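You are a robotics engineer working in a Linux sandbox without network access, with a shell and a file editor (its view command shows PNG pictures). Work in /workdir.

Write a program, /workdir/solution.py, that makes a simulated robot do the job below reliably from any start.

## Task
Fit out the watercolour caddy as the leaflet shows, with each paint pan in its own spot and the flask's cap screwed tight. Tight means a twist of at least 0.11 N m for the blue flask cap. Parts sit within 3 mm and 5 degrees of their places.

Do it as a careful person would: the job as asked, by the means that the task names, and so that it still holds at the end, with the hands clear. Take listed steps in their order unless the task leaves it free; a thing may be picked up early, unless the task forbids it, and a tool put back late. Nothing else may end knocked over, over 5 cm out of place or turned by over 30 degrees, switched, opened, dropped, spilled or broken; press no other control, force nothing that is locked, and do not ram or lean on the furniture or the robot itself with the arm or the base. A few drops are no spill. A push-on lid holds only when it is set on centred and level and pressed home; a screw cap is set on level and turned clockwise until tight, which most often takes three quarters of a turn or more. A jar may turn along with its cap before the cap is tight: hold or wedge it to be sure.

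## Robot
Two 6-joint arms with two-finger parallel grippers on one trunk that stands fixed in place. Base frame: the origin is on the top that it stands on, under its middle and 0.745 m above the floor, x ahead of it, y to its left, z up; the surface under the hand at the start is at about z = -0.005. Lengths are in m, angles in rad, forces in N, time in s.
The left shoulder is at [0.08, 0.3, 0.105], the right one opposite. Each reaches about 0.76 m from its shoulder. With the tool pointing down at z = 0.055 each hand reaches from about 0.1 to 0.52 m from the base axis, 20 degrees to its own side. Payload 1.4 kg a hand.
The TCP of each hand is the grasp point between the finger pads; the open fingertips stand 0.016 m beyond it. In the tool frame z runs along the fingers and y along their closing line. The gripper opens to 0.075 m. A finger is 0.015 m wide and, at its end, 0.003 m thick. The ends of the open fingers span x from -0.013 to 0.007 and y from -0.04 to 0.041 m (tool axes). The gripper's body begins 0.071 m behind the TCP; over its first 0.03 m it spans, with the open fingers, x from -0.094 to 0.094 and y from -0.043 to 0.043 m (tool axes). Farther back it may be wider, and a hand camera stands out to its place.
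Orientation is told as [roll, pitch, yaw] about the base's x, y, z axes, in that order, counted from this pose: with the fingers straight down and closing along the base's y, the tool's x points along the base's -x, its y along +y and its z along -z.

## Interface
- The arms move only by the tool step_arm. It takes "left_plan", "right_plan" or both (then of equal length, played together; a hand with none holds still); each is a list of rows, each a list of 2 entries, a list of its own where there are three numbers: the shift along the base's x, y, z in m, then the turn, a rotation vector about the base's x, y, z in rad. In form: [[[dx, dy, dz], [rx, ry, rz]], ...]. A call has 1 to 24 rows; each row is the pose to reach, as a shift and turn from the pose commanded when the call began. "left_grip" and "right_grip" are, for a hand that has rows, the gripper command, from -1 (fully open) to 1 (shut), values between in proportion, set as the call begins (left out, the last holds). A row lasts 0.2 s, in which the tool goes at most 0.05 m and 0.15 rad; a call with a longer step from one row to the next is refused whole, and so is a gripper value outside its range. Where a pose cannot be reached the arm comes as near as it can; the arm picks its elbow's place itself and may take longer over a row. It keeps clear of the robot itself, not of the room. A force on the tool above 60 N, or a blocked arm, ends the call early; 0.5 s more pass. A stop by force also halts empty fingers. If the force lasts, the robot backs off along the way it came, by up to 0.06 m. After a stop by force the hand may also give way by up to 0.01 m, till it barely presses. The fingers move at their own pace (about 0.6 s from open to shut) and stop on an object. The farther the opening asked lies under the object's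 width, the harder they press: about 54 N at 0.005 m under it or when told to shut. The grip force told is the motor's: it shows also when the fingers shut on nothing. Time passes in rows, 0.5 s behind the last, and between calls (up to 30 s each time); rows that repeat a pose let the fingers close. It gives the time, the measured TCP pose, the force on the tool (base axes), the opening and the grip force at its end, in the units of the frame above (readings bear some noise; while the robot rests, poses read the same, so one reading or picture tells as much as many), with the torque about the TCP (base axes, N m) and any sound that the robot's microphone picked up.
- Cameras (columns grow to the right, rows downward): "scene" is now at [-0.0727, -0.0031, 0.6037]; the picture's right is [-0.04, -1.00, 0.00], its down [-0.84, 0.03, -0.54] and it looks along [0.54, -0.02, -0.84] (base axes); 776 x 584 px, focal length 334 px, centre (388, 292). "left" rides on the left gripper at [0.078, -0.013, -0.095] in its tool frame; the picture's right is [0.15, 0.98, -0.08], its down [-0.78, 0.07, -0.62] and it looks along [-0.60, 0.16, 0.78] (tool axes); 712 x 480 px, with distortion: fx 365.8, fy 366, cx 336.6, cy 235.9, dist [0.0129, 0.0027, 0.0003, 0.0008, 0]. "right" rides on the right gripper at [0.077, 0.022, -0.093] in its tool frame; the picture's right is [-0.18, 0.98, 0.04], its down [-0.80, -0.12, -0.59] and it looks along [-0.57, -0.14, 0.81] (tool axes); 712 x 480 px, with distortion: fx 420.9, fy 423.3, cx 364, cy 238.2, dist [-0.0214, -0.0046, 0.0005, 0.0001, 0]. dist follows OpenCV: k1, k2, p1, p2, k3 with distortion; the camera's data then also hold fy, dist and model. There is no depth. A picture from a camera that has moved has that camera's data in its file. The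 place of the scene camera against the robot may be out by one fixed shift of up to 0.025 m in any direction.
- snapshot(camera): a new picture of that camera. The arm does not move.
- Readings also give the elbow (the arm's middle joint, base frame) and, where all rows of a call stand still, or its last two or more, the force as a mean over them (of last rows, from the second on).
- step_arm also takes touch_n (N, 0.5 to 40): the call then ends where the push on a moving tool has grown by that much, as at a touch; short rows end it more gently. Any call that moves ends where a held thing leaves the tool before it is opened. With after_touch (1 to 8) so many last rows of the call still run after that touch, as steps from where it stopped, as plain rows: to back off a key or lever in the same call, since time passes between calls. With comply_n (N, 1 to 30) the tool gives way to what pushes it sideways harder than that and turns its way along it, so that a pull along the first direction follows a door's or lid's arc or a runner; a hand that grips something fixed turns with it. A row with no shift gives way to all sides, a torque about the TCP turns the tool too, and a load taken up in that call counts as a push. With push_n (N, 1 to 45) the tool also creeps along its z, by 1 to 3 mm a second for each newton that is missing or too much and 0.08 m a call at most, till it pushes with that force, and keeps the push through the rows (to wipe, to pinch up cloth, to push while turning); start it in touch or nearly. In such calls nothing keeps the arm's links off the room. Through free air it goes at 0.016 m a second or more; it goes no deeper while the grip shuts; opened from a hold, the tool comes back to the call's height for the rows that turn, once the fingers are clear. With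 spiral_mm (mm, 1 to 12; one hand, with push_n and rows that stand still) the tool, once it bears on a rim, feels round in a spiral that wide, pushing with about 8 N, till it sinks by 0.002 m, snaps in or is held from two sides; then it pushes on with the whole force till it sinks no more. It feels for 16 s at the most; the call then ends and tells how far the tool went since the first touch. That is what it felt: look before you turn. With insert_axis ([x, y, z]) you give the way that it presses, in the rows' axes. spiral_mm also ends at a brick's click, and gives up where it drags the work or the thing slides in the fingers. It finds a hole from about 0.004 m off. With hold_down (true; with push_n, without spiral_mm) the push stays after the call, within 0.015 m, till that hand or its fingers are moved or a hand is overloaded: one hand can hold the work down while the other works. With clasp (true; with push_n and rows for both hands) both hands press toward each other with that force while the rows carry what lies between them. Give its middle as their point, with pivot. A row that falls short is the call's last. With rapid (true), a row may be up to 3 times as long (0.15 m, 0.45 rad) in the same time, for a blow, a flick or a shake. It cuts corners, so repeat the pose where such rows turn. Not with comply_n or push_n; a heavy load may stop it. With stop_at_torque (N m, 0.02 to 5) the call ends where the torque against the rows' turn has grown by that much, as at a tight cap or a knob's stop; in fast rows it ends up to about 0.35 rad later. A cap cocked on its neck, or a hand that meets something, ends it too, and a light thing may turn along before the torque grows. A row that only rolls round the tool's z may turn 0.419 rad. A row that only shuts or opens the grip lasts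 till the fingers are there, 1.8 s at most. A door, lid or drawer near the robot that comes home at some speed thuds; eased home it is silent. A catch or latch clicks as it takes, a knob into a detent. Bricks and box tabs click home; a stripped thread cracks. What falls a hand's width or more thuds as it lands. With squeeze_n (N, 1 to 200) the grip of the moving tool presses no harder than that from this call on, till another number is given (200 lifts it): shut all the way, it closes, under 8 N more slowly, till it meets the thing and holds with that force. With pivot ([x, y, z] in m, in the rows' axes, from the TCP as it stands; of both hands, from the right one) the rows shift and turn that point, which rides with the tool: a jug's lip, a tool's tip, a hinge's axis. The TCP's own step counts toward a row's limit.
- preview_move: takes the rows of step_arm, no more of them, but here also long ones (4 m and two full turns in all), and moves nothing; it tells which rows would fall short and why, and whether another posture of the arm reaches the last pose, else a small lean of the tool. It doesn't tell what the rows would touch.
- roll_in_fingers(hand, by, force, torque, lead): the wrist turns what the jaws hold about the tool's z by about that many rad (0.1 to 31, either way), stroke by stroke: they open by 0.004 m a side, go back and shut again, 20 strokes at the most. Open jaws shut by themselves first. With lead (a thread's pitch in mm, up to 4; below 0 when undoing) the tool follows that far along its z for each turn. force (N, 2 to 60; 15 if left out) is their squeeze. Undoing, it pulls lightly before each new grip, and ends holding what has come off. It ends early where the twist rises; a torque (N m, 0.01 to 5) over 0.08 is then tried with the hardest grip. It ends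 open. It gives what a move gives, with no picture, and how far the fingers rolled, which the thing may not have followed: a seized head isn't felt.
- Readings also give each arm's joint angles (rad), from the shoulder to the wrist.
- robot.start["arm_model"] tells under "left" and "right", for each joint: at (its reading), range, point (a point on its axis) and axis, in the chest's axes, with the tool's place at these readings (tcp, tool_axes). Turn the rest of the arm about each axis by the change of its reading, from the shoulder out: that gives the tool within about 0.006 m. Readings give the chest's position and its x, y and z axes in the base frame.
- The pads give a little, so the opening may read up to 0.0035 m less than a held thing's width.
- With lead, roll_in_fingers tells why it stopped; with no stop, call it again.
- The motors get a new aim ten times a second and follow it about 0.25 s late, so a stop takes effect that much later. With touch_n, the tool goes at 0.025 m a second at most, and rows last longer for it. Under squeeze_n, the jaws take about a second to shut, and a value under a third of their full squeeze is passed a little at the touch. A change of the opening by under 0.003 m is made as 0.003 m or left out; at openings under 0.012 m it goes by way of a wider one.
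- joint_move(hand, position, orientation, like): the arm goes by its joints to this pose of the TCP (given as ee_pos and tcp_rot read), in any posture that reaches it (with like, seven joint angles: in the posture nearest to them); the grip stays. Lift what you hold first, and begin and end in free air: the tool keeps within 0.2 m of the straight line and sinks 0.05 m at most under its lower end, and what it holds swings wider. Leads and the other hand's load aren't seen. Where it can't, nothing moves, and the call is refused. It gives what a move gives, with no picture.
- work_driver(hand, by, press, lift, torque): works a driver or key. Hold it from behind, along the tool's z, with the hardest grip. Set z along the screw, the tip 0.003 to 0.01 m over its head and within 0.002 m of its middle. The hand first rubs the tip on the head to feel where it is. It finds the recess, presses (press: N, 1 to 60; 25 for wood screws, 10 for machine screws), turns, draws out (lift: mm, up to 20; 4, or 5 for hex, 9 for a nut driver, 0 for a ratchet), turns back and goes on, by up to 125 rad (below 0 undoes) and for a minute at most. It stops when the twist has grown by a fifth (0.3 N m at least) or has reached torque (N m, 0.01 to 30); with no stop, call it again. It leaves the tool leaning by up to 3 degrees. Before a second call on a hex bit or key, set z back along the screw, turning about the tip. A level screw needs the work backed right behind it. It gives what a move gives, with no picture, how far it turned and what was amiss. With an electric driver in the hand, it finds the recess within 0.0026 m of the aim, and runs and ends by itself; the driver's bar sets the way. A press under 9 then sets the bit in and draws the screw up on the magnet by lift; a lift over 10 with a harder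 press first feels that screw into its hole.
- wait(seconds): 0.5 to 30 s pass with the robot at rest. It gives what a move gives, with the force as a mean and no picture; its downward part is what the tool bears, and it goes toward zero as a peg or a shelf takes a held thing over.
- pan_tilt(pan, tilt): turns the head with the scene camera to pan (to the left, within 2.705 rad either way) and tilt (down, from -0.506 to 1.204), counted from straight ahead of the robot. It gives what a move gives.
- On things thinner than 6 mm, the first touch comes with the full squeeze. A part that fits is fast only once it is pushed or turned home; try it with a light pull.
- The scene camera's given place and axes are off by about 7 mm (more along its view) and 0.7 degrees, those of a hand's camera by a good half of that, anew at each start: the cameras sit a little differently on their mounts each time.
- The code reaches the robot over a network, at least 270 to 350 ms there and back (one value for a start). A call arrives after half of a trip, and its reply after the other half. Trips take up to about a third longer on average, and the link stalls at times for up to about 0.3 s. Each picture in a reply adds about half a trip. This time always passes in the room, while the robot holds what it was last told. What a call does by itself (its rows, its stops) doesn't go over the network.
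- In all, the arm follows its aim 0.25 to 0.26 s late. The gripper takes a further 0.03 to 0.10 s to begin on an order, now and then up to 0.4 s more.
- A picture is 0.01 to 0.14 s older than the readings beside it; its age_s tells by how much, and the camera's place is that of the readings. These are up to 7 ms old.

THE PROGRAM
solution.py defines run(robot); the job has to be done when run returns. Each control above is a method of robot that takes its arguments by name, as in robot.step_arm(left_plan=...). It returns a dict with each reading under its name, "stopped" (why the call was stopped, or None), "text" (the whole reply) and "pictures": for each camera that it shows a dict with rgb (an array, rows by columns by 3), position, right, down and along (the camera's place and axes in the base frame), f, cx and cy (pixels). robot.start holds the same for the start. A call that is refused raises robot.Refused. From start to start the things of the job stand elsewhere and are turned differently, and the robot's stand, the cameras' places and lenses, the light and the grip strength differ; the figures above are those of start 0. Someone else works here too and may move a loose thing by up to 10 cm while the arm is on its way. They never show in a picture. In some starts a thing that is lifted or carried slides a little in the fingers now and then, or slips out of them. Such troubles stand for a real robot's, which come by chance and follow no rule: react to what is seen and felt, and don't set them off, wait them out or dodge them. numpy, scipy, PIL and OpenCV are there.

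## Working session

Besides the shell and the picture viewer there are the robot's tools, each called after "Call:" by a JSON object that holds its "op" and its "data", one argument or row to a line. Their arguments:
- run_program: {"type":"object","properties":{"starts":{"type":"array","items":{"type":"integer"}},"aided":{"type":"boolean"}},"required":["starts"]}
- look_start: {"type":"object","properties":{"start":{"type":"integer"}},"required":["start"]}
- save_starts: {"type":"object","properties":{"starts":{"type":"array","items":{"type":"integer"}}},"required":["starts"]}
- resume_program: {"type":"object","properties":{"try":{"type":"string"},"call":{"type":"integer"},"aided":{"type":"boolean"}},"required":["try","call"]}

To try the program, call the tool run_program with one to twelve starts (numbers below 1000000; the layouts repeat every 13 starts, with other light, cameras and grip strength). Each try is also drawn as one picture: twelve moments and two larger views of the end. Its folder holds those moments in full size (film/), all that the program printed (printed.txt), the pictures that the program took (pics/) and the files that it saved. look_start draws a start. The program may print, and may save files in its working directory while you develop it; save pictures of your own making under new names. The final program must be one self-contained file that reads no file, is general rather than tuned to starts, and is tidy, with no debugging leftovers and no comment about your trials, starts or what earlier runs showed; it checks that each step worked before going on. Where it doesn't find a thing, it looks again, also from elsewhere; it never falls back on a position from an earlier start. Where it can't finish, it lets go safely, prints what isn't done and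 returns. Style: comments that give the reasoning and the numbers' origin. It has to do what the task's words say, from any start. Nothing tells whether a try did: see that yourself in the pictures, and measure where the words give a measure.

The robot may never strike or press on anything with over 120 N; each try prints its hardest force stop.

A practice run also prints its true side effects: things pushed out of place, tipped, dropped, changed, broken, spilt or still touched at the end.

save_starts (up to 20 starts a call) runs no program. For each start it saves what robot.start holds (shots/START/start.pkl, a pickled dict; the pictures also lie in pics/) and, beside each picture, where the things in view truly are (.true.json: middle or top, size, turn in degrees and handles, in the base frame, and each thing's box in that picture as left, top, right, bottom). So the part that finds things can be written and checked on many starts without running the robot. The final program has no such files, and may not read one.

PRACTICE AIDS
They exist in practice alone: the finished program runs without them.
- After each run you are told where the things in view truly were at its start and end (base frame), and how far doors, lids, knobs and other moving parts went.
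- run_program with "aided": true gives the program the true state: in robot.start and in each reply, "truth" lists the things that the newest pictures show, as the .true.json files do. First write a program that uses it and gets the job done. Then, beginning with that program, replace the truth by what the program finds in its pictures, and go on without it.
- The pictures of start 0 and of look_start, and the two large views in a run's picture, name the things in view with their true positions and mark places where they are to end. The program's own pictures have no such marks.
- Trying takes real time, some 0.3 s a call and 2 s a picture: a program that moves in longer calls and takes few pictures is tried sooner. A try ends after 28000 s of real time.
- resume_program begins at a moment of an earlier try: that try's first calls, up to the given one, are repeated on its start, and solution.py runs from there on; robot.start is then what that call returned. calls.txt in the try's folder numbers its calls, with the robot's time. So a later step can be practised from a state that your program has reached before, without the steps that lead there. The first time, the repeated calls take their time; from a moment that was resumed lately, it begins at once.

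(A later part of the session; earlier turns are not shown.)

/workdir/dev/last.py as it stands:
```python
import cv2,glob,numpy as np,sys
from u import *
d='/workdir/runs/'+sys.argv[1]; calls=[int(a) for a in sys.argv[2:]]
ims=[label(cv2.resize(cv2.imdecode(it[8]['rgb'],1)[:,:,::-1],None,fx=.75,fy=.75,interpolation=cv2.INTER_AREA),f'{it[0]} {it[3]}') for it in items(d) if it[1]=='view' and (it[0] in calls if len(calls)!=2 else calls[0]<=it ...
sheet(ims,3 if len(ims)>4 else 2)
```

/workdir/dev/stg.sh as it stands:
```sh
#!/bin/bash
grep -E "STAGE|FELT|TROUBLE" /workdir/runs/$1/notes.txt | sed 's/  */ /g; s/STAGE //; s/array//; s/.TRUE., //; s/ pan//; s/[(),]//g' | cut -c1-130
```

```bash
cd /workdir && python3 - <<'E'
import cv2,numpy as np,json,glob
ims=[]
for s in range(13):
    f=glob.glob(f'shots/{s}/pics/*scene.png')[0]; im=cv2.imread(f)
    im=im[120:420,380:776]; cv2.putText(im,str(s),(5,20),0,.7,(0,255,255),2); ims.append(im)
ims+= [ims[0]*0]*3
cv2.imwrite('v/a.jpg',np.vstack([np.hstack(ims[i:i+4]) for i in range(0,16,4)]))
E
cat shots/1/pics/*scene.true.json | head -c 1500
```

```text
{"time_s": 0.0, "things": [{"name": "walnut watercolour caddy", "centre": [0.313, 0.084, 0.018], "size": [0.267, 0.2, 0.032], "yaw": -107.0, "tilt": 0, "foot_top_z": [0.002, 0.034], "box": [227, 236, 401, 356]}, {"name": "black pan rack", "centre": [0.454, 0.068, 0.01], "size": [0.152, 0.038, 0.015], "yaw": 79.0, "tilt": 0, "foot_top_z": [0.002, 0.017], "box": [289, 221, 366, 246]}, {"name": "black pan rack", "centre": [0.373, -0.273, 0.01], "size": [0.152, 0.038, 0.015], "yaw": 81.0, "tilt": 0, "foot_top_z": [0.002, 0.017], "box": [462, 241, 543, 264]}, {"name": "yellow paint pan", "centre": [0.309, -0.237, 0.01], "size": [0.02, 0.03, 0.015], "yaw": 47.0, "tilt": 0, "foot_top_z":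 [0.002, 0.017], "box": [482, 271, 500, 291]}, {"name": "orange paint pan", "centre": [0.432, 0.253, 0.01], "size": [0.02, 0.03, 0.015], "yaw": 138.0, "tilt": 0, "foot_top_z": [0.002, 0.017], "box": [226, 239, 245, 256]}, {"name": "red paint pan", "centre": [0.458, 0.331, 0.01], "size": [0.02, 0.03, 0.015], "yaw": 141.0, "tilt": 0, "foot_top_z": [0.002, 0.017], "box": [188, 232, 208, 249]}, {"name": "pink paint pan", "centre": [0.338, -0.196, 0.01], "size": [0.02, 0.03, 0.015], "yaw": 82.0, "tilt": 0, "foot_top_z": [0.002, 0.017], "box": [460, 261, 473, 279]}, {"name": "purple paint pan", "centre": [0.319, 0.356, 0.01], "size": [0.02, 0.03, 0.015], "yaw": 56.0, "tilt": 0, "foot_top_z": [0.002, 0.017], "box": [158, 289, 181, 310]}, {"name": "blue paint pan", "centre": [0.36, 0.262, 0.01], "size": [0.0
```

View /workdir/v/a.jpg

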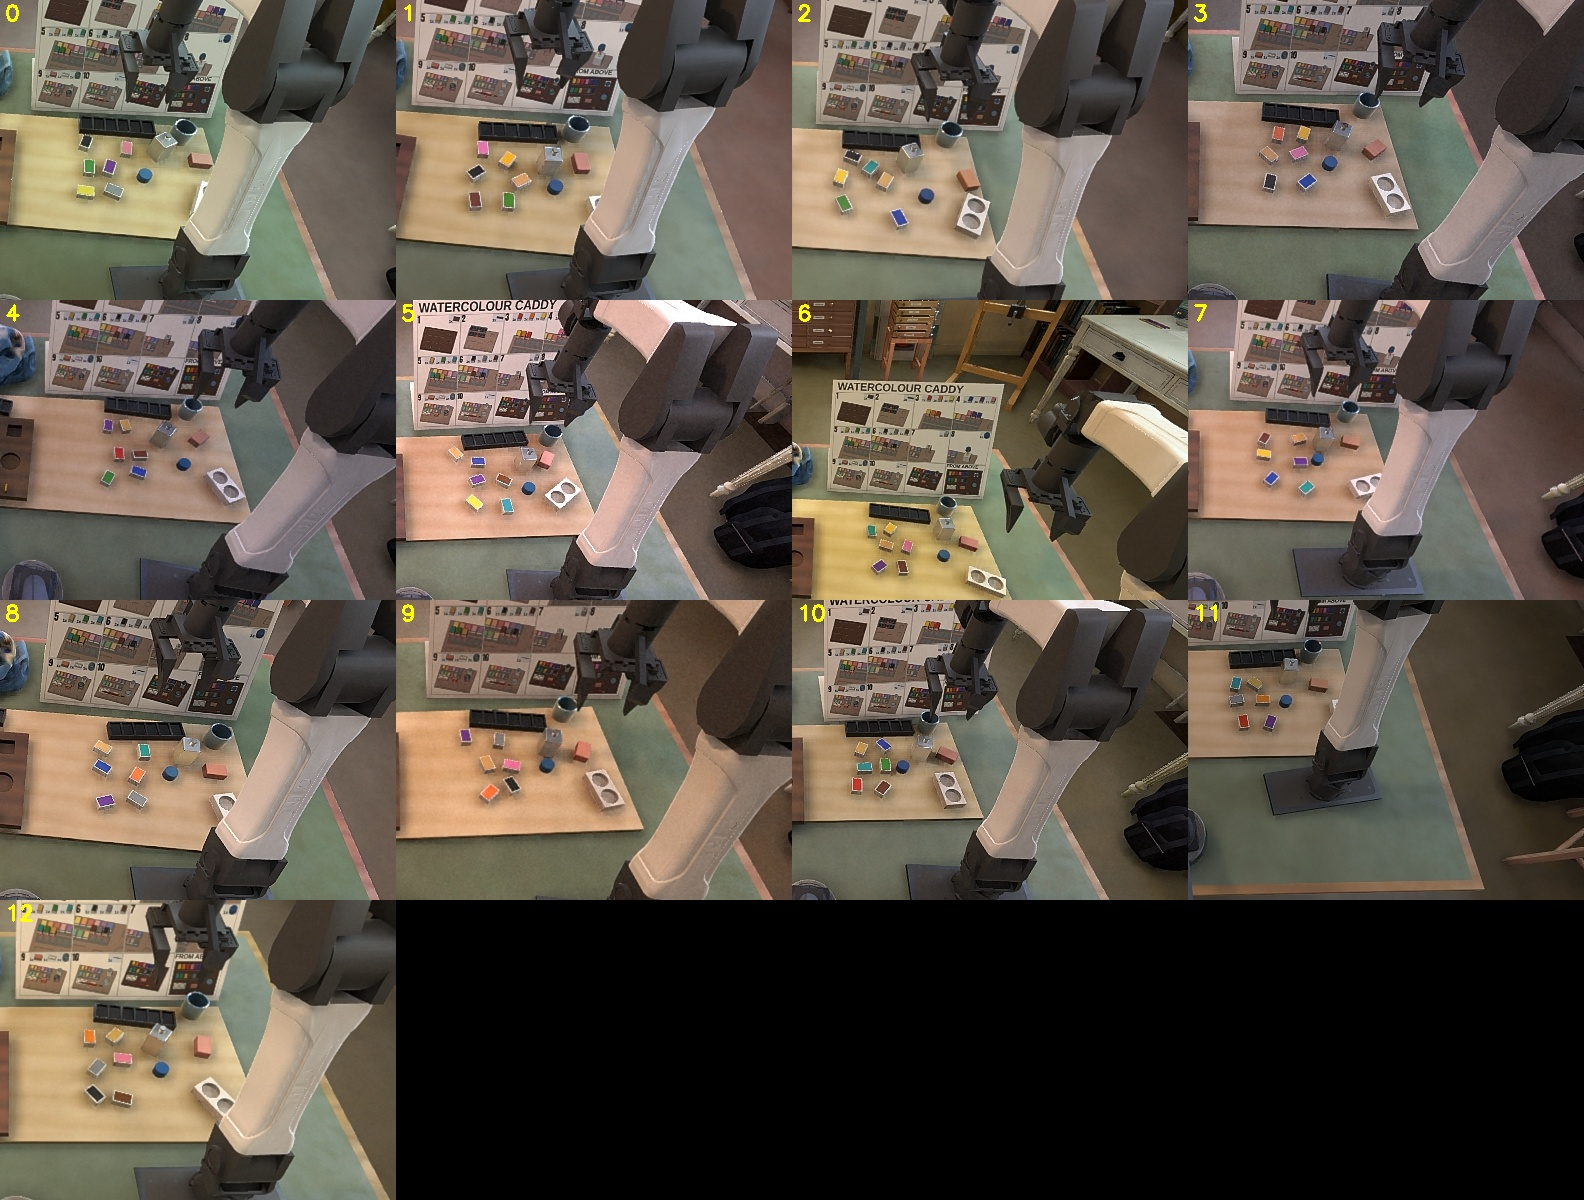

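```bash
cd /workdir && sed -n '694,730p' runs/029_start80/notes.txt | cut -c1-200; grep -v "play\|grip" runs/029_start80/notes.txt | awk -F'[][]' '$2>=557 && $2<=765' | grep -v "guess pan\|guess rack\|guess dish\|guess brush\|guess cap\|guess eraser" | cut -c1-200 | head -30
```

```text
[525] ROUTE flask right True 0.926 1.66 (0, 0.25)
[527] play left 31 True [ 4.5  8.4 -5.3  7.2  5.4  6. ] [ 0.2 -0.3 -0.2 -5.8  9.9  1.3] [0.  1.  0.6] w 75.1
[528] play right 20 True [ 1.1  1.9 -5.5  2.   0.8  0.4] [ 1.   0.4  0.9 -0.3 -1.6  0.5] [ 1.1 -0.5 -0.7] w 75.1
[529] track flask 0.625 1.0 [-1.5 -1.1  0.4  4.4 -2.9 -1.6] z -0.3
[529] COLOUR flask None
[530] play right 5 True [ 1.  -1.1 -2.   4.  -2.  -2.6] [-0.4  0.4  0.8  1.1  1.   4. ] [-1.   0.1 -1.2] w 47.3
[531] play right 9 False [ 3.3 -0.2 -2.1  6.5  1.2 -2. ] [-1.   0.5  0.5 -2.4  3.6  4.9] [ 0.2 -0.4 -0.5] w 47.3
[533] grip right w 34.5 [0.4 0.5 1. ] [ 0.01  0.02 -0.03]
[533] stray flask [-0.4 -0.   1.2 -0.  -2.2  0. ] gap 0.006 cost 0.926 dw -0.5
[534] play right 20 True [ 0.7  6.8 10.2  1.1 -1.6 -2. ] [ -2.   -1.5  -5.8 -12.5  12.3   3. ] [ 0.4  0.6 -1.2] w 34.5
[535] held flask 0.526 0.694 [-0.5 -0.3 -0.   4.6 -4.6 -3.7]
[535] caddy 0.707 254 [ 0.8 -0.5  0.   6.3 -7.5 -9.4]
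[536] play right 7 True [-2.7  3.5 -3.2 -5.7 -2.8 -1.1] [ 1.9  0.8 -0.9  5.8 -1.6 -1.4] [-1.5 -1.9 -1.9] w 34.5
[537] play right 4 True [-2.9 -6.4  5.6 -5.6 -2.2 -1.1] [ 1.2 -0.2  1.5  6.2 -2.6 -1.6] [-0.6 -1.6 -1.2] w 34.5
[538] play right 4 True [ -0.3   1.6  29.7 -19.6   0.6   0.9] [-0.3 -0.7 -7.8 -9.1  7.2 -1.3] [-0.5 -0.7 -1.1] w 34.5
[539] held flask 0.577 0.704 [ 0.2 -0.1 -0.2  4.2  5.4  1.6]
[539] caddy 0.796 171 [ 1.7  2.8  0.9  6.  -3.8 13.1]
[539] STAGE flask right (0, 0.25) (1, 1) look [-6.8 -8.9  9.7] ('TRUE', array([ -7.3, -10.2,   9.8]), 8) [-0.5 -0.7 -1.1]
[539] TROUBLE the right arm cannot reach there
[539] CHECKPOINT trouble cpu 68 t 1156
[541] grip right w 34.5 [1.2 1.4 1.4] [-0.03 -0.03  0.01]
[542] play right 13 True [ 2.7 -7.8 -2.   8.2  9.   4.1] [-0.2 -1.2  2.7 -2.5 -7.5 -3.4] [-1.  -0.8 -1.7] w 34.5
[543] held flask 0.582 0.673 [  0.6   0.6  -0.5 -14.7   0.    1.1]
[544] play right 9 False [ 5.7 -8.7 -9.5 10.4  5.4  1.1] [-0.3  1.4  4.8  4.2 -8.   3.4] [0.2 0.7 1.6] w 34.5
[546] grip right w 42.6 [0.5 1.4 0.3] [ 0.    0.02 -0.02]
[547] play right 8 True [-2.  -4.4 -3.1  0.2  0.  -0. ] [ 1.   0.5  2.1  6.3 -3.4 -2. ] [0.  1.3 0.6] w 42.6
[548] play right 17 True [  5.6   4.6 -15.6  11.6  13.4  -0.4] [  0.9   0.7   2.8  -6.6 -11.4   3.1] [-0.5 -2.3 -2.3] w 74.5
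[550] play right 13 True [  8.3   5.5 -21.6  10.4   5.8   4. ] [ 0.3  2.8  2.8 -1.  -8.1  5.3] [ 0.  -0.2 -0.8] w 74.5
[552] play right 22 True [ 5.5  0.2 -2.5  3.4  3.4  4. ] [ 0.6  0.5  0.7 -1.   3.6  1.7] [-0.1  0.7  0.6] w 74.5
[554] play left 32 True [-3.7 -0.  -8.  11.4 -1.4  2.6] [0.5 1.4 2.1 2.6 2.6 6.3] [ 0.6 -0.2  0.7] w 75.1
[555] guess flask 0.662 [0.759 0.654 0.572] free TAKEN [ -78.5 -198.    -1.1] 75
[555] ROUTE flask left True 0.447 0.855 (0, 0)
[556] play left 9 True [-4.5  1.4 -6.4  9.5 -0.9 -0.3] [1.1 1.2 1.2 3.7 2.6 4.2] [-1.   1.6 -0.9] w 75.1
[557] track flask 0.398 1.0 [ -0.4   0.3   0.6  -1.1   2.3 -17.2] z -0.5
[557] TROUBLE the flask is not where it was
[557] CHECKPOINT trouble cpu 70 t 1197
[559] grip left w 75.1 [ 0.1 -0.1 -0.5] [ 0.01  0.02 -0.01]
[557] track flask 0.398 1.0 [ -0.4   0.3   0.6  -1.1   2.3 -17.2] z -0.5
[557] TROUBLE the flask is not where it was
[557] CHECKPOINT trouble cpu 70 t 1197
[570] guess flask 0.611 [0.775 0.657 0.368] free  [ -75.2 -195.6   -0.3] 76
[570] guess flask 0.611 [0.775 0.657 0.368] free  [ -75.2 -195.6   -0.3] 76
[628] guess cup 0.859 [0.928 0.851 0.797 0.771 0.754 0.714] free TAKEN [ 158.8 -496.1    0.5] 9
[628] guess flask 0.539 [0.579 0.535 0.503 0.439 0.339 0.309] free  [ -74.3 -198.9   -0.6] 75
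[628] guess flask 0.539 [0.579 0.535 0.503 0.439 0.339 0.309] free  [ -74.3 -198.9   -0.6] 75
[690] guess flask 0.573 [0.634 0.621 0.465] free  [ -77.8 -197.1   -1. ] 75
[690] guess flask 0.524 [0.771 0.173 0.075] free  [ -71.5 -191.9    0. ] 75
[690] guess flask 0.573 [0.634 0.621 0.465] free  [ -77.8 -197.1   -1. ] 75
[690] guess flask 0.524 [0.771 0.173 0.075] free  [ -71.5 -191.9    0. ] 75
[764] guess flask 0.639 [0.672 0.643 0.6   0.546 0.532 0.523] free TAKEN [ -75.1 -199.1   -0.5] 75
[764] ROUTE flask left True 0.972 1.303 (0, 0.25)
```

```bash
cd /workdir && for s in 74 79 80 81 82 83; do echo == $s; grep "TURN" runs/029_start$s/notes.txt | sed 's/.*TURN//; s/\[[^]]* \([^ ]*\) *\]/\1/' | tr '\n' ';' | cut -c1-600; echo; grep "SEATED cap\|SEATED flask\|PRESSED cap" runs/029_start$s/notes.txt | cut -c1-170 | head -5; done
```

```text
== 74
 14 0.01; 14 0.04; 14 0.01; 14 -0.01; 14 ; 14 0.03; 14 0.01; 14 0.05; 14 -0.01; 14 0.03; 14 0.02; 14 0.07; 14 -0.01; 14 -0.03; 14 0.01; 14 0.01; 14 0.03; 14 -0.01; 14 0.06; 14 -0.01; 14 ; 14 0.02; 14 ; 14 0.02; 14 0.02; 14 0.22;

[554] SEATED flask 0.718 1.0 off 3.615 [-0.8 -2.6  1.5 12.   7.5 -6.2] ('TRUE', array([ 0.3,  0.7, -1.6]), 0)
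[564] SEATED flask 0.735 1.0 off 1.127 [ 0.5 -0.  -1.  -4.  -9.3  4.2] ('TRUE', array([ 0.3,  0.7, -1.6]), 0)
[564] SEATED flask 0.837 1.0 off 0.387 [ 0.5 -0.  -0.2  2.9 -5.4 -2.7] ('TRUE', array([ 0.3,  0.7, -1.6]), 0)
[564] SEATED flask 0.647 1.0 off 2.431 [-0.3  0.4 -1.6  6.2 31.1 21.5] ('TRUE', array([ 0.3,  0.7, -1.6]), 0)
[584] PRESSED cap (0, 0) [ -2.5  -0.7   8.7 -21.6  16.2  -0.3] [-0.3 -0.2  4.2]
== 79
 14 -0.01; 14 0.02; 14 0.03; 14 0.01; 14 0.01; 14 0.01; 14 -0.01; 14 ; 14 -0.02; 14 ; 14 0.04; 14 -0.01; 14 0.03; 14 0.02; 14 0.02; 14 0.01; 14 0.02; 14 -0.01; 14 0.02; 14 0.04; 14 0.02; 14 ; 14 0.03; 14 -0.03; 14 0.05; 14 ; 14 0.02; 14 ; 14 0.02; 14 -0.03; 14 0.01; 14 0.02; 14 ; 19 0.37;

[1153] SEATED flask 0.671 1.0 off 3.247 [  0.6  -1.   -2.9 -13.8   6.6  -9.3] ('TRUE', array([-0.4, -0.4, -0.6]), 0)
[1160] SEATED flask 0.567 1.0 off 1.388 [-0.9 -0.  -1.1  4.3  7.  -9. ] ('TRUE', array([-0.4, -0.4, -0.6]), 0)
[1160] SEATED flask 0.671 1.0 off 1.94 [  1.1   0.5  -1.5   0.9 -21.8   1. ] ('TRUE', array([-0.4, -0.4, -0.6]), 0)
[1160] SEATED flask 0.626 1.0 off 2.434 [ -1.2  -2.1  -0.5 -12.7  -6.3 -22.4] ('TRUE', array([-0.4, -0.4, -0.6]), 0)
[1177] PRESSED cap (0, 0) [-2.4  1.7 10.3 23.4 10.7  6.4] [0.2 0.  6.7]
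== 80
 14 ; 14 0.01; 14 0.01; 14 0.03; 14 0.03; 14 0.02; 14 -0.02; 14 0.01; 14 0.04; 14 0.06; 14 0.02; 14 0.06; 14 -0.01; 14 -0.02; 14 0.02; 14 0.03; 14 0.05; 14 0.03; 14 -0.01; 14 0.01; 14 0.04; 14 0.02; 14 ; 14 -0.04; 14 -0.02; 14 ; 19 0.27;

[787] SEATED flask 0.652 1.0 off 1.869 [  1.1  -0.1  -1.5  -6.9  -9.5 -13.5] ('TRUE', array([-0.4,  0.6, -1.2]), 0)
[808] PRESSED cap (0, 0) [-3.7  1.3  9.3 24.9 22.7  9.6] [-0.6 -0.6  6.2]
[815] PRESSED cap (0, 0) [-2.7  1.   8.9 18.2 26.   7.4] [1.8 0.5 6.8]
[822] PRESSED cap (0, 0) [-0.9 -1.4  1.3  1.   9.3  5.5] [ 0.8 -0.7  5.3]
[890] SEATED cap 0.827 1.0 off 1.551 [ 1.4 -0.1  0.1 13.2  6.   4.3] ('TRUE', array([-0.3, -0.4, -0. ]), 0)
== 81
 14 0.02; 14 0.01; 14 0.01; 14 0.04; 14 0.05; 14 0.03; 14 0.01; 14 0.05; 14 0.01; 14 0.01; 14 0.06; 14 0.04; 14 0.03; 14 0.06; 14 0.02; 14 0.02; 14 ; 14 0.02; 14 0.05; 14 0.01; 14 -0.01; 14 ; 14 ; 14 ; 14 0.01; 14 ; 14 0.03; 14 0.04; 14 0.34;

[542] SEATED flask 0.625 1.0 off 2.284 [ -1.2  -1.7   0.6   2.9  11.6 -19.9] ('TRUE', array([ 0.6,  0.7, -1. ]), 0)
[558] PRESSED cap (0, 0) [-2.8 -2.2  2.8  0.8 13.2 13.4] [-2.8 -2.   4.9]
[633] SEATED cap 0.937 1.0 off 0.945 [-0.4  0.2 -0.8 -2.5  5.7  0.8] ('TRUE', array([ 0.6,  0.7, -0.2]), 0)
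[775] SEATED cap 0.607 0.714 off 1.106 [ 0.  -1.1 -0.1  1.1  0.8 -0. ] None
[775] SEATED cap 0.908 1.0 off 0.814 [-0.6 -0.5  0.1  8.5  6.2 -0.2] None
== 82
 14 0.03; 14 0.01; 14 ; 14 0.02; 14 0.06; 14 0.04; 14 0.01; 14 -0.01; 14 0.04; 14 -0.01; 14 0.03; 14 0.05; 14 0.05; 14 ; 14 -0.01; 14 -0.01; 14 ; 14 0.03; 14 ; 14 0.01; 14 0.04; 14 0.05; 14 0.02; 14 0.01; 14 0.03; 14 0.02; 14 ; 14 0.01; 14 0.03; 14 0.04; 14 0.05; 14 0.03; 14 0.15; 19 0.19; 24 ;

[575] SEATED flask 0.648 1.0 off 2.066 [ -0.8  -1.7   1.1  -1.9  16.  -16.5] ('TRUE', array([ 0.5,  1.3, -0.5]), 0)
[606] PRESSED cap (0, 0) [-1.1  2.2  7.5 19.6  7.1  4.7] [-1.3 -0.2  6.7]
[613] PRESSED cap (0, 0) [-1.7  1.3  8.6 19.7  8.8  4.8] [-0.6 -1.5  8.3]
[619] PRESSED cap (0, 0) [ 0.6  0.3  3.8  7.8 -4.2  3.7] [-0.3 -0.3  4.4]
[700] SEATED cap 0.948 1.0 off 0.74 [-0.8  0.  -0.1  4.1 10.3 -1.3] ('TRUE', array([ 0.5,  0.3, -0.3]), 0)
== 83
 14 -0.02; 14 -0.01; 14 -0.01; 14 0.05; 14 -0.02; 14 0.01; 14 0.01; 14 0.01; 14 0.04; 14 0.04; 14 0.03; 14 0.03; 14 0.03; 14 ; 14 0.03; 14 0.05; 14 -0.01; 14 -0.03; 14 0.03; 14 -0.01; 14 0.01; 14 0.02; 14 0.04; 14 0.04; 14 0.02; 14 ; 14 0.02; 14 -0.01; 14 -0.01; 14 -0.02; 14 0.01; 14 0.06; 14 0.15; 19 0.27;

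[542] SEATED flask 0.688 1.0 off 0.76 [ 0.7  0.1 -0.5  0.6 -5.3 -9.6] ('TRUE', array([ 1. ,  0.2, -1.1]), 0)
[556] PRESSED cap (0, 0) [  2.6  -0.9  11.8  -0.2 -33.4   4.4] [-1.9 -1.5  4.3]
[563] PRESSED cap (0, 0) [  3.1   0.6  12.    5.3 -36.8   7.8] [-0.1  0.1  6.9]
[568] PRESSED cap (0, 0) [  2.1   0.3  11.8   1.7 -33.9   4.9] [-0.7 -0.9  6.5]
[573] PRESSED cap (0, 0) [  1.3   0.4  12.    3.9 -32.9   0.1] [-0.2  0.2  6.3]
```

```bash
cd /workdir && for d in runs/02[4-9]_start*; do if grep -q "PRESSED cap" $d/notes.txt 2>/dev/null; then echo == $d; grep "STAGE cap.*look\|STAGE cap.*drag\|PRESSED cap" $d/notes.txt | sed 's/STAGE cap//; s/(0, 0) look/L/; s/array//; s/.*drag/D/; s/.*PRESSED cap (0, 0)/P/; s/TRUE/T/' | tr -s ' ' | paste - - - | cut -c1-250; fi; done | head -70
```

```text
== runs/024_start69
[638] left (0, 0) L [ 0.2 0.1 17.7] ('T', ([ 0.9, 0.8, 18. ]), 1) [0.8 0.1 0.2]	D [-0.4 0.3 5.8] ('T', ([-0.1, 0.9, 6. ]), 1) [ 0.3 -0.9 -0.7]	P [-0.9 0.9 3.9 0.7 1.3 6.1] [-1. -0.5 5. ]
== runs/025_start71
[555] left (0, 0) L [-0.3 0.1 18.7] ('T', ([-0.2, 1.2, 18.4]), 2) [ 0. -0.4 0.1]	D [-0.1 0.4 6.7] [ 0. -0.5 0.2]	P [-0.9 0.1 2.5 14.5 1.9 1.1] [-1.4 -0.4 6.9]
== runs/026_start73
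[602] right (0, 0) L [ 1.4 -0.7 16.6] ('T', ([ 1.6, -0.6, 16.5]), 1) [-0.9 -1.5 0.2]	D [-0.5 -0.2 4.6] [-0.4 -0.4 1.8]	P [-1.9 -0.3 5. 20.2 10.5 -6.3] [1. 0.8 5.7]
== runs/026_start75
[570] right (0, -0.25) L [ 2.4 -2.2 19.7] ('T', ([ 2.9, -1.8, 20.2]), 1) [2.3 1.7 0.5]	D [ 0.8 -0.1 11.2] [-0.1 0.1 1.7]	P [-3.1 1.7 11.4 22.1 25.3 -2.7] [ 0.7 -1. 6.7]
[581] right (0, -0.25) L [ 2.2 -2.5 17.8] ('T', ([ 2.9, -1.8, 18.2]), 1) [1.4 1.6 0.3]	D [-0.5 0.3 5.7] [-0.5 0. 0.4]	P [-1. 0.7 3.3 8.7 13.5 -5.4] [ 0.1 -1.7 3.3]
== runs/026_start76
[554] right (0, 0) L [ 0.6 -0.6 18.3] ('T', ([ 0.6, -0.4, 18.1]), 1) [-0.2 -0.8 -0.3]	D [-0.5 0.5 3.8] [ 0.4 -0.6 2.1]	P [ 0.1 0.4 3. 8.6 9.1 -12. ] [1.5 0.5 6.8]
== runs/026_start77
[568] right (0, 0.25) L [ 0.3 0.5 18. ] None [0.2 0.8 0. ]	D [ 1.2 0.9 10.9] [-1.6 -1.4 3.9]	P [ 2.3 -1.8 11.2 -7.2 -38.8 -4.7] [0.1 0.1 8.7]
[575] right (0, 0.25) L [-1.2 -0.6 18.7] None [-0.9 -1.1 -1.2]	D [ 0.6 1.7 10.8] [0.4 0.4 2.1]	P [ 3.9 0.9 10.5 1.6 -43.4 -1.8] [-0.4 -1. 7.9]
[583] right (0, 0.25) L [ 1.2 -1. 15.4] None [-0.3 0. -0.9]	D [ 0.3 -0.7 7.8] [ 1. -0.1 -0.3]	P [ 0.2 0.9 4.1 -3.1 -18.1 -5.2] [-0.8 -0.2 4.1]
== runs/028_start72
[613] right (0, 0) L [ 0.6 -1.6 17.6] None [-0.5 1.5 0.7]	D [0.3 0.6 3.8] [1.4 2.1 1.8]	P [-0.5 0.2 2.3 -3.2 5.1 -1.5] [-0.2 0. 5. ]
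== runs/029_start74
[579] right (0, -0.25) L [ 0.3 -2.1 15.8] None [-0.1 0.2 -0.2]	D [ 2. -0.2 7.9] [-0.3 -0.8 3.8]	P [ -2.5 -0.7 8.7 -21.6 16.2 -0.3] [-0.3 -0.2 4.2]
[589] right (0, -0.25) L [ 0.2 -1.7 14.6] None [2.1 1.2 1.7]	D [ 1.9 -0.8 8.4] [0.2 0.5 4. ]	P [ -3. -0.5 8.6 -19.4 20.3 -1.3] [0.1 0.7 5.2]
[598] right (0, -0.25) L [-0.6 0.8 16.7] None [ 0.3 -0.7 -0.7]	D [ 1.1 -1.1 6.1] [-0.4 -0.6 1.3]	P [-0. -0.4 0.6 -5.6 1.9 7.6] [-0.6 0.1 4. ]
== runs/029_start79
[1175] right (0, 0) L [ 1.1 -0.5 19.1] ('T', ([ 1.9, -0.7, 18.7]), 1) [ 0.2 -0.5 -0.2]	D [ 0.7 1.5 10.9] [-0.2 0. 5.7]	P [-2.4 1.7 10.3 23.4 10.7 6.4] [0.2 0. 6.7]
[1180] right (0, 0) L [ 0.6 0.2 16.8] ('T', ([ 1.6, 0.2, 16.7]), 1) [-0.3 -0.6 -0.7]	D [0.2 0.2 6.4] [-0.6 -0.5 -1. ]	P [ 0.8 -0.4 2.8 7.8 0.8 2.5] [ 0.2 -0.2 4.6]
== runs/029_start80
[803] right (0, -0.25) L [ 0.6 -1.6 11.9] ('T', ([-0.3, -0.4, 13. ]), 1) [1.7 1.5 0.7]	D [-0.1 0.9 9.1] [0.6 0.1 3.6]	P [-3.7 1.3 9.3 24.9 22.7 9.6] [-0.6 -0.6 6.2]
[813] right (0, -0.25) L [-0.3 -0.8 16.1] ('T', ([-1.4, 0.5, 17. ]), 2) [-0.5 -1.4 -1.6]	D [-0.6 2.1 9.3] [2.2 1.3 4.6]	P [-2.7 1. 8.9 18.2 26. 7.4] [1.8 0.5 6.8]
[820] right (0, -0.25) L [-0. -0.1 15.7] ('T', ([-1.4, 0.5, 16. ]), 1) [ 0.5 -0.1 -0.5]	D [-1.8 0.7 2.2] [3.2 1.6 2.2]	P [-0.9 -1.4 1.3 1. 9.3 5.5] [ 0.8 -0.7 5.3]
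== runs/029_start81
[556] right (0, -0.25) L [-0.1 -1.5 12.9] ('T', ([ 0.4, -1.3, 11.8]), 0) [0.8 0.1 1.8]	D [-0. 1.6 11.3] [-1.3 -0.6 3.1]	P [-2.8 -2.2 2.8 0.8 13.2 13.4] [-2.8 -2. 4.9]
== runs/029_start82
[604] left (0, 0) L [ 1. -0.2 19.9] ('T', ([ 3.6, 2.1, 22.7]), 1) [-0.4 1. -0.6]	D [ 0.8 -1.1 7.9] [-0.9 -0.6 2.8]	P [-1.1 2.2 7.5 19.6 7.1 4.7] [-1.3 -0.2 6.7]
[611] left (0, 0) L [ 0.5 -0.1 19.6] ('T', ([ 1.5, 1.2, 20.7]), 0) [-0.4 -0.5 -0.3]	D [1.2 0.3 9.1] [ 1. -0.6 3.4]	P [-1.7 1.3 8.6 19.7 8.8 4.8] [-0.6 -1.5 8.3]
[617] left (0, 0) L [ 0.7 -0.4 18.9] ('T', ([ 1.5, 0.2, 19.7]), 1) [0.4 0.7 0. ]	D [ 0.7 -0.6 10.9] [-0.1 -0.3 3.5]	P [ 0.6 0.3 3.8 7.8 -4.2 3.7] [-0.3 -0.3 4.4]
== runs/029_start83
[554] right (0, 0.25) L [ 0.6 -0.4 18.5] None [0.8 1.4 0.8]	D [ 1.7 0.4 11. ] [-2.2 -2.8 -0.7]	P [ 2.6 -0.9 11.8 -0.2 -33.4 4.4] [-1.9 -1.5 4.3]
[561] right (0, 0.25) L [ 1.1 0.6 18.6] None [-0.2 -0.3 -0.8]	D [ 1.8 1.8 12.2] [0.8 1. 3.3]	P [ 3.1 0.6 12. 5.3 -36.8 7.8] [-0.1 0.1 6.9]
[566] right (0, 0.25) L [ 0.3 -1. 19.5] None [ 1.4 -0.2 -0.9]	D [ 2.1 1. 12.3] [0.6 0.7 2.4]	P [ 2.1 0.3 11.8 1.7 -33.9 4.9] [-0.7 -0.9 6.5]
[571] right (0, 0.25) L [ 0.1 -0.7 18.9] None [-0.5 0.1 -0.1]	D [ 0.1 0.4 11.9] [0.2 0. 1.6]	P [ 1.3 0.4 12. 3.9 -32.9 0.1] [-0.2 0.2 6.3]
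[605] left (0, 0) L [ 0.4 -1.3 20.3] None [-0.2 0.5 -0.4]	D [0.8 0. 8.1] [-0.3 -0.1 -0.9]	P [-0.9 -0.3 3.9 -6.1 4.9 -0.1] [-0.1 1.2 6.2]
```

```bash
cd /workdir/dev && python3 last.py 029_start80 535 539 557 565 567 569 && echo ok
```

```text
ok
```

View /workdir/v/a.jpg

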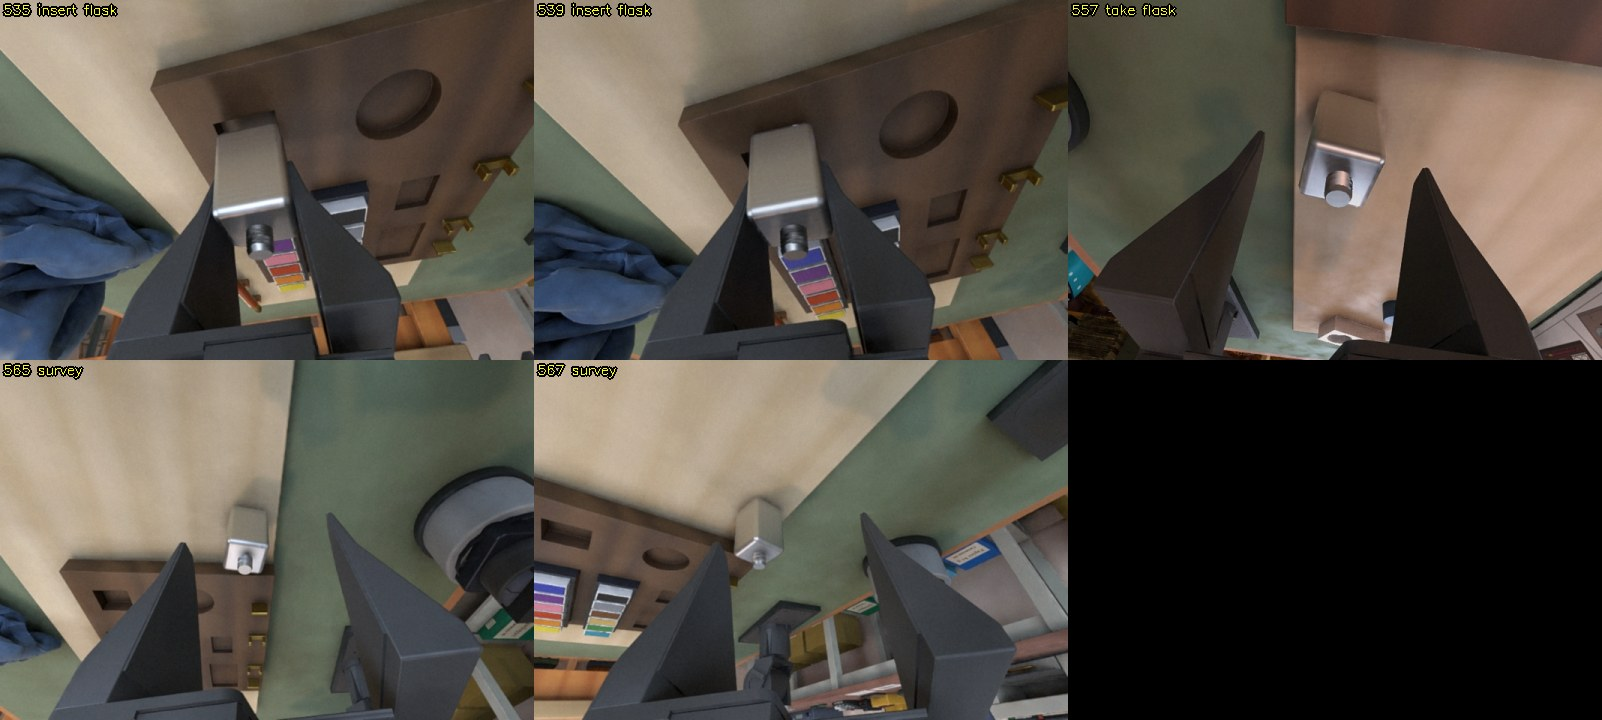

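```bash
cd /workdir && cat src/b_edges.py src/c_view.py
```

```text
# ---------------------------------------------------------------- edge models
# A model is a table of samples along a thing's edges. Columns: point, tangent, the normals of
# the two faces that meet there, the direction of the darker side (zero if it may be either), and
# a flag for rounded surfaces, whose samples show only where they lie on the outline.

NOWHERE = np.zeros(3)


def edge(a, b, face1, face2, dark=NOWHERE, rounded=False, step=3.0):
    a, b = np.array(a, float), np.array(b, float)
    length = np.linalg.norm(b - a)
    count = max(1, round(length / step))
    points = a + (np.arange(count)[:, None] + 0.5) / count * (b - a)
    return np.c_[points, np.tile(np.r_[(b - a) / length, face1, face2, dark, rounded], (count, 1))]


def sides(centre, size, inset=0.0):
    """The four sides of a level rectangle: start, end and outward normal."""
    for out, along in ((X, Y), (-X, Y), (Y, X), (-Y, X)):
        middle = np.array(centre, float) + out * np.r_[size, 0] / 2
        half = along * (np.r_[size, 0] / 2 - inset)
        yield middle - half, middle + half, out


def rim(centre, size, step=3.0):
    """Rim of a rectangular hollow, or of a dark patch: it is darker inside than outside."""
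    return np.vstack([edge(a, b, Z, Z, -out, step=step) for a, b, out in sides(centre, size, 1.0)])


def block(size, height, step=3.0, rounded=False):
    edges = []
    for a, b, out in sides((0, 0, 0), size, 1.0):
        edges += [edge(a + Z * height, b + Z * height, Z, out, rounded=rounded, step=step),
                  edge(a, b, out, out, step=step)]
    for sx in (-1, 1):
        for sy in (-1, 1):
            foot = np.array([sx * size[0] / 2, sy * size[1] / 2, 0])
            edges.append(edge(foot + Z, foot + Z * (height - 1), X * sx, Y * sy, step=step))
    return np.vstack(edges)


def ring(centre, radius, kind, count=32):
    """A level circle: the 'top' or 'foot' edge of a cylinder, or the rim of a 'hollow'."""
    angles = (np.arange(count) + 0.5) * 2 * np.pi / count
    out = np.c_[np.cos(angles), np.sin(angles), np.zeros(count)]
    up = np.tile(Z, (count, 1))
    faces = {'top': (up, out, 0 * out), 'foot': (out, out, 0 * out), 'hollow': (up, up, -out)}[kind]
    return np.c_[(out * radius + centre, np.cross(Z, out)) + faces + (np.zeros(count),)]


def mantle(profile, centre=NOWHERE, first=0.0, span=2 * np.pi, step=3.0):
    """A surface turned about the vertical, from (height, radius) pairs, in facets of 10 degrees."""
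    facet = 10 * DEG
    out = lambda angle: np.array([np.cos(angle), np.sin(angle), 0])
    edges = []
    for (z0, r0), (z1, r1) in zip(profile, profile[1:]):
        slope = Z * (r0 - r1) / (z1 - z0)
        for angle in np.arange(first + facet / 2, first + span, facet):
            edges.append(edge(centre + out(angle) * r0 + Z * z0, centre + out(angle) * r1 + Z * z1,
                              out(angle - facet / 2) + slope, out(angle + facet / 2) + slope,
                              rounded=True, step=step))
    return np.vstack(edges)


def moved(edges, pose):
    result = edges.copy()
    result[:, :15] = (edges[:, :15].reshape(-1, 3) @ pose[:3, :3].T).reshape(-1, 15)
    result[:, :3] += pose[:3, 3]
    return result


def scaled(edges, factor):
    return np.c_[edges[:, :3] * factor, edges[:, 3:]]
# ---------------------------------------------------------------- pictures

def orientation_field(image, valid, blur):
    """Edge direction as a doubled angle, of length near 1 on any clear edge, whatever its contrast.

    Clutter of mixed directions averages out in it. 0.03 per pixel in log colour is about three
    times the cameras' grain.
    """
    log = np.log(cv2.GaussianBlur(image, (0, 0), 0.7) + 25)
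    gx, gy = cv2.Sobel(log, -1, 1, 0, scale=0.125), cv2.Sobel(log, -1, 0, 1, scale=0.125)
    xx, yy, xy = (cv2.transform(product, np.ones((1, 3))) for product in (gx * gx, gy * gy, gx * gy))
    weight = valid / (xx + yy + np.float32(0.03 ** 2))
    return cv2.GaussianBlur(cv2.merge([(xx - yy) * weight, 2 * xy * weight]), (0, 0), blur)


def doubled(normals):
    return np.stack([normals[..., 0] ** 2 - normals[..., 1] ** 2, 2 * normals[..., 0] * normals[..., 1]], -1)


class View:
    """One picture. `pose` is the camera's place in the world, as well as it is known."""

    def __init__(self, picture):
        self.image = cv2.GaussianBlur(np.asarray(picture['rgb'], np.float32), (0, 0), 0.6)
        self.focal = np.array([picture['f'], picture.get('fy', picture['f'])], float)
        self.centre = np.array([picture['cx'], picture['cy']], float)
        self.dist = np.array(picture.get('dist', np.zeros(5)), float)
        self.pose = from_axes(picture['position'], [picture['right'], picture['down'], picture['along']])
        self.valid = np.zeros(self.image.shape[:2], np.uint8)
        self.valid[4:-4, 4:-4] = 1

    def pixels(self, points):
        """Pixels of points given in the camera's frame."""
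        depth = np.maximum(points[..., 2], 1e-3)
        x, y = np.clip(points[..., 0] / depth, -3, 3), np.clip(points[..., 1] / depth, -3, 3)
        k1, k2, p1, p2, k3 = self.dist
        r2 = np.minimum(x * x + y * y, 2.0)
        gain = 1 + r2 * (k1 + r2 * (k2 + r2 * k3))
        return np.stack([x * gain + 2 * p1 * x * y + p2 * (r2 + 2 * x * x),
                         y * gain + p1 * (r2 + 2 * y * y) + 2 * p2 * x * y], -1) * self.focal + self.centre

    def project(self, points):
        return self.pixels(carry(inverse(self.pose), points))

    def shows(self, pixels):
        height, width = self.valid.shape
        index = np.rint(pixels).astype(int)
        return self.valid[index[..., 1].clip(0, height - 1), index[..., 0].clip(0, width - 1)] > 0

    def colours(self, pixels):
        grid = np.asarray(pixels, np.float32)
        found = cv2.remap(self.image, grid.reshape(-1, grid.shape[-2], 2), None, cv2.INTER_LINEAR,
                          borderMode=cv2.BORDER_REPLICATE)
        return found.reshape(grid.shape[:-1] + (3,))

    def hide(self, pixels, margin):
        """Leave the convex hull of these pixels out of all measuring."""
        hull = cv2.convexHull(np.rint(pixels).astype(np.int32))
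        cv2.fillConvexPoly(self.valid, hull, 0)
        if margin:
            cv2.polylines(self.valid, [hull], True, 0, 2 * margin)


class Trace:
    """The samples of an edge model that show in a view, with their pixels and normals."""

    def __init__(self, view, edges, pose, blockers=()):
        seen = moved(edges, inverse(view.pose) @ pose)
        points = seen[:, :3]
        front1, front2 = (seen[:, 6:9] * points).sum(1) < 0, (seen[:, 9:12] * points).sum(1) < 0
        facing = np.where(seen[:, 15] > 0, front1 != front2, front1 | front2)
        self.possible = max(1, facing.sum())
        keep = np.flatnonzero(facing & (points[:, 2] > 0.02) & view.shows(view.pixels(points)))
        for solid in blockers:
            keep = keep[~solid.hides(view.pose[:3, 3], carry(pose, edges[keep, :3]))]
        seen, points = seen[keep], points[keep]
        self.index, self.points, self.pixels = keep, edges[keep, :3], view.pixels(points)
        tangent = view.pixels(points + 1e-4 * seen[:, 3:6]) - self.pixels
        self.tangent = tangent / (np.linalg.norm(tangent, axis=1, keepdims=True) + 1e-12)
        self.normal = self.tangent[:, ::-1] * [-1, 1]
        self.signed = np.abs(seen[:, 12:15]).sum(1) > 0
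        darkward = view.pixels(points + 1e-4 * seen[:, 12:15]) - self.pixels
        self.normal[(darkward * self.normal).sum(1) < 0] *= -1

    def snap(self, view, reach):
        """Offset (pixels) and contrast of the likeliest picture edge within reach of each sample."""
        across = np.arange(-int(np.ceil(reach)) - 2, int(np.ceil(reach)) + 3)
        along = np.array([-2.25, -0.75, 0.75, 2.25])
        grid = (self.pixels[:, None, None] + along[:, None, None] * self.tangent[:, None, None]
                + across[:, None] * self.normal[:, None, None])
        profile = view.colours(grid).mean(1)
        slope = (profile[:, 2:] - profile[:, :-2]) / (profile.mean((1, 2), keepdims=True) + 25)
        response = np.where(self.signed[:, None], -slope.mean(2), np.sqrt((slope ** 2).mean(2)))
        before, here, after = response[:, :-2], response[:, 1:-1], response[:, 2:]
        merit = (((here >= before) & (here > after)) * np.sqrt(np.maximum(here, 0))
                 * np.exp(-(across[2:-2] / reach) ** 2))
        best = np.arange(len(merit)), merit.argmax(1)
        fine = 0.5 * (before - after)[best] / np.minimum((before - 2 * here + after)[best], -1e-9)
        found = merit[best] > 0
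        return np.where(found, across[2:-2][best[1]] + fine, 0), np.where(found, here[best], 0)


class Fit:
    """The pose at which an edge model lies best on a view, starting from an expected pose.

    `prior` is the expected pose's information matrix, in the model's axes. The result holds the
    pose, the share of the visible samples that met an edge (`quality`), the share of the model
    that is visible (`seen`), and what the picture alone tells about the pose (`information`).
    """

    def __init__(self, view, edges, expected, prior, blockers=(), start=None, reaches=(6, 4, 2.5, 2)):
        self.pose = expected if start is None else start
        self.quality, self.seen, self.count, self.information = 0.0, 0.0, 0, np.zeros((6, 6))
        to_camera = inverse(view.pose)
        for reach in reaches:
            self.trace = trace = Trace(view, edges, self.pose, blockers)
            self.count, self.seen = len(trace.index), len(trace.index) / trace.possible
            if self.count < 6:
                self.quality = 0.0
                return
            offset, contrast = trace.snap(view, reach)
            targets = trace.pixels + offset[:, None] * trace.normal
            # An edge of 4 % contrast, just above the grain, counts half.
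            clear = contrast ** 2 / (contrast ** 2 + 0.04 ** 2)
            for _ in range(2):
                in_camera = to_camera @ self.pose
                points = carry(in_camera, trace.points)
                miss = ((targets - view.pixels(points)) * trace.normal).sum(1)
                gain = trace.normal * view.focal / points[:, 2:]
                push = np.c_[gain, -(gain * points[:, :2]).sum(1) / points[:, 2]] @ in_camera[:3, :3]
                jacobian = np.c_[push, np.cross(trace.points, push)]
                weighted = jacobian.T * (clear / (1 + (miss / (0.3 * reach)) ** 2))
                self.information = weighted @ jacobian
                drift = untwist(inverse(expected) @ self.pose)
                step = np.linalg.solve(self.information + prior, weighted @ miss - prior @ drift)
                self.pose = self.pose @ twist(step)
            self.miss, self.clear = miss - jacobian @ step, clear
            self.quality = float((clear * (np.abs(self.miss) < 1.0)).mean())


def likeliest(view, edges, poses, blur, count=1):
    """Those of the given poses at which most of a model's edges lie along the picture's edges."""
    field = orientation_field(view.image, view.valid, blur)
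    edges = edges[::len(edges) // 150 + 1]
    scores = []
    for batch in np.array_split(inverse(view.pose) @ poses, len(poses) // 500 + 1):
        rotations = batch[:, :3, :3].transpose(0, 2, 1)
        points = edges[:, :3] @ rotations + batch[:, None, :3, 3]
        pixels = view.pixels(points)
        tangent = view.pixels(points + 1e-3 * edges[:, 3:6] @ rotations) - pixels
        wanted = -doubled(tangent / (np.linalg.norm(tangent, axis=2, keepdims=True) + 1e-12))
        scores.append((cv2.remap(field, pixels.astype(np.float32), None, cv2.INTER_NEAREST) * wanted).sum((1, 2)))
    return [poses[i] for i in np.argsort(-np.concatenate(scores))[:count]]


def offsets(shifts, turns):
    """All combinations of these shifts (mm) along and turns (degrees) about x, y and z, as poses."""
    return np.array([twist(step) for step in grid(*shifts, *turns) * np.repeat((MM, DEG), 3)])


def search(view, edges, expected, prior, blockers, around):
    """The best fit from the expected pose and from the likeliest of the offsets around it."""
    starts, visible = [expected], edges[Trace(view, edges, expected, blockers).index]
    if len(visible) > 5:
        starts += likeliest(view, visible, expected @ around, 1.5, 3)
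    fits = [Fit(view, edges, expected, prior, blockers, start) for start in starts]
    # Another start has to do clearly better than the expected one.
    return max(fits, key=lambda fit: fit.quality + 0.04 * (fit is fits[0]))


class Plan:
    """A view resampled as a map of the level plane at a given height."""

    def __init__(self, view, centre, half, height, cell):
        self.cell, self.height = cell, height
        self.corner = np.asarray(centre)[:2] - half
        xs, ys = (np.arange(0, 2 * h, cell) for h in np.ones(2) * half)
        grid = np.stack(np.broadcast_arrays(self.corner[0] + xs, self.corner[1] + ys[:, None], height), -1)
        pixels = view.project(grid)
        self.image, self.valid = view.colours(pixels), view.shows(pixels).astype(np.float32)
        self.field = cv2.split(orientation_field(self.image, self.valid, 1.0))

    def match(self, edges, yaws, count, apart, within=1.0):
        """The best places (score, x, y, yaw) for a model's level edges, `within` of the map's middle."""
        radius = int(np.abs(edges[:, :2]).max() * 1.42 / self.cell) + 2
        best, best_yaw = np.full(self.valid.shape, -1.0), np.zeros(self.valid.shape)
        for yaw in yaws:
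            turned = moved(edges, upright(NOWHERE, yaw))
            column, row = np.rint(turned[:, :2] / self.cell).astype(int).T + radius
            score = 0
            for channel, wanted in zip(self.field, doubled(np.c_[-turned[:, 4], turned[:, 3]]).T):
                kernel = np.zeros((2 * radius + 1,) * 2, np.float32)
                np.add.at(kernel, (row, column), wanted / len(edges))
                score = score + cv2.filter2D(channel, -1, kernel, borderType=cv2.BORDER_CONSTANT)
            best_yaw[score > best] = yaw
            best = np.maximum(best, score)
        rows, columns = np.indices(best.shape)
        best[np.hypot(rows - best.shape[0] / 2, columns - best.shape[1] / 2) * self.cell > within] = -1
        places = []
        for _ in range(count):
            row, column = np.unravel_index(best.argmax(), best.shape)
            places.append((best[row, column], *(self.corner + self.cell * np.array([column, row])),
                           best_yaw[row, column]))
            cv2.circle(best, (int(column), int(row)), int(apart / self.cell), -1.0, -1)
        return places
```

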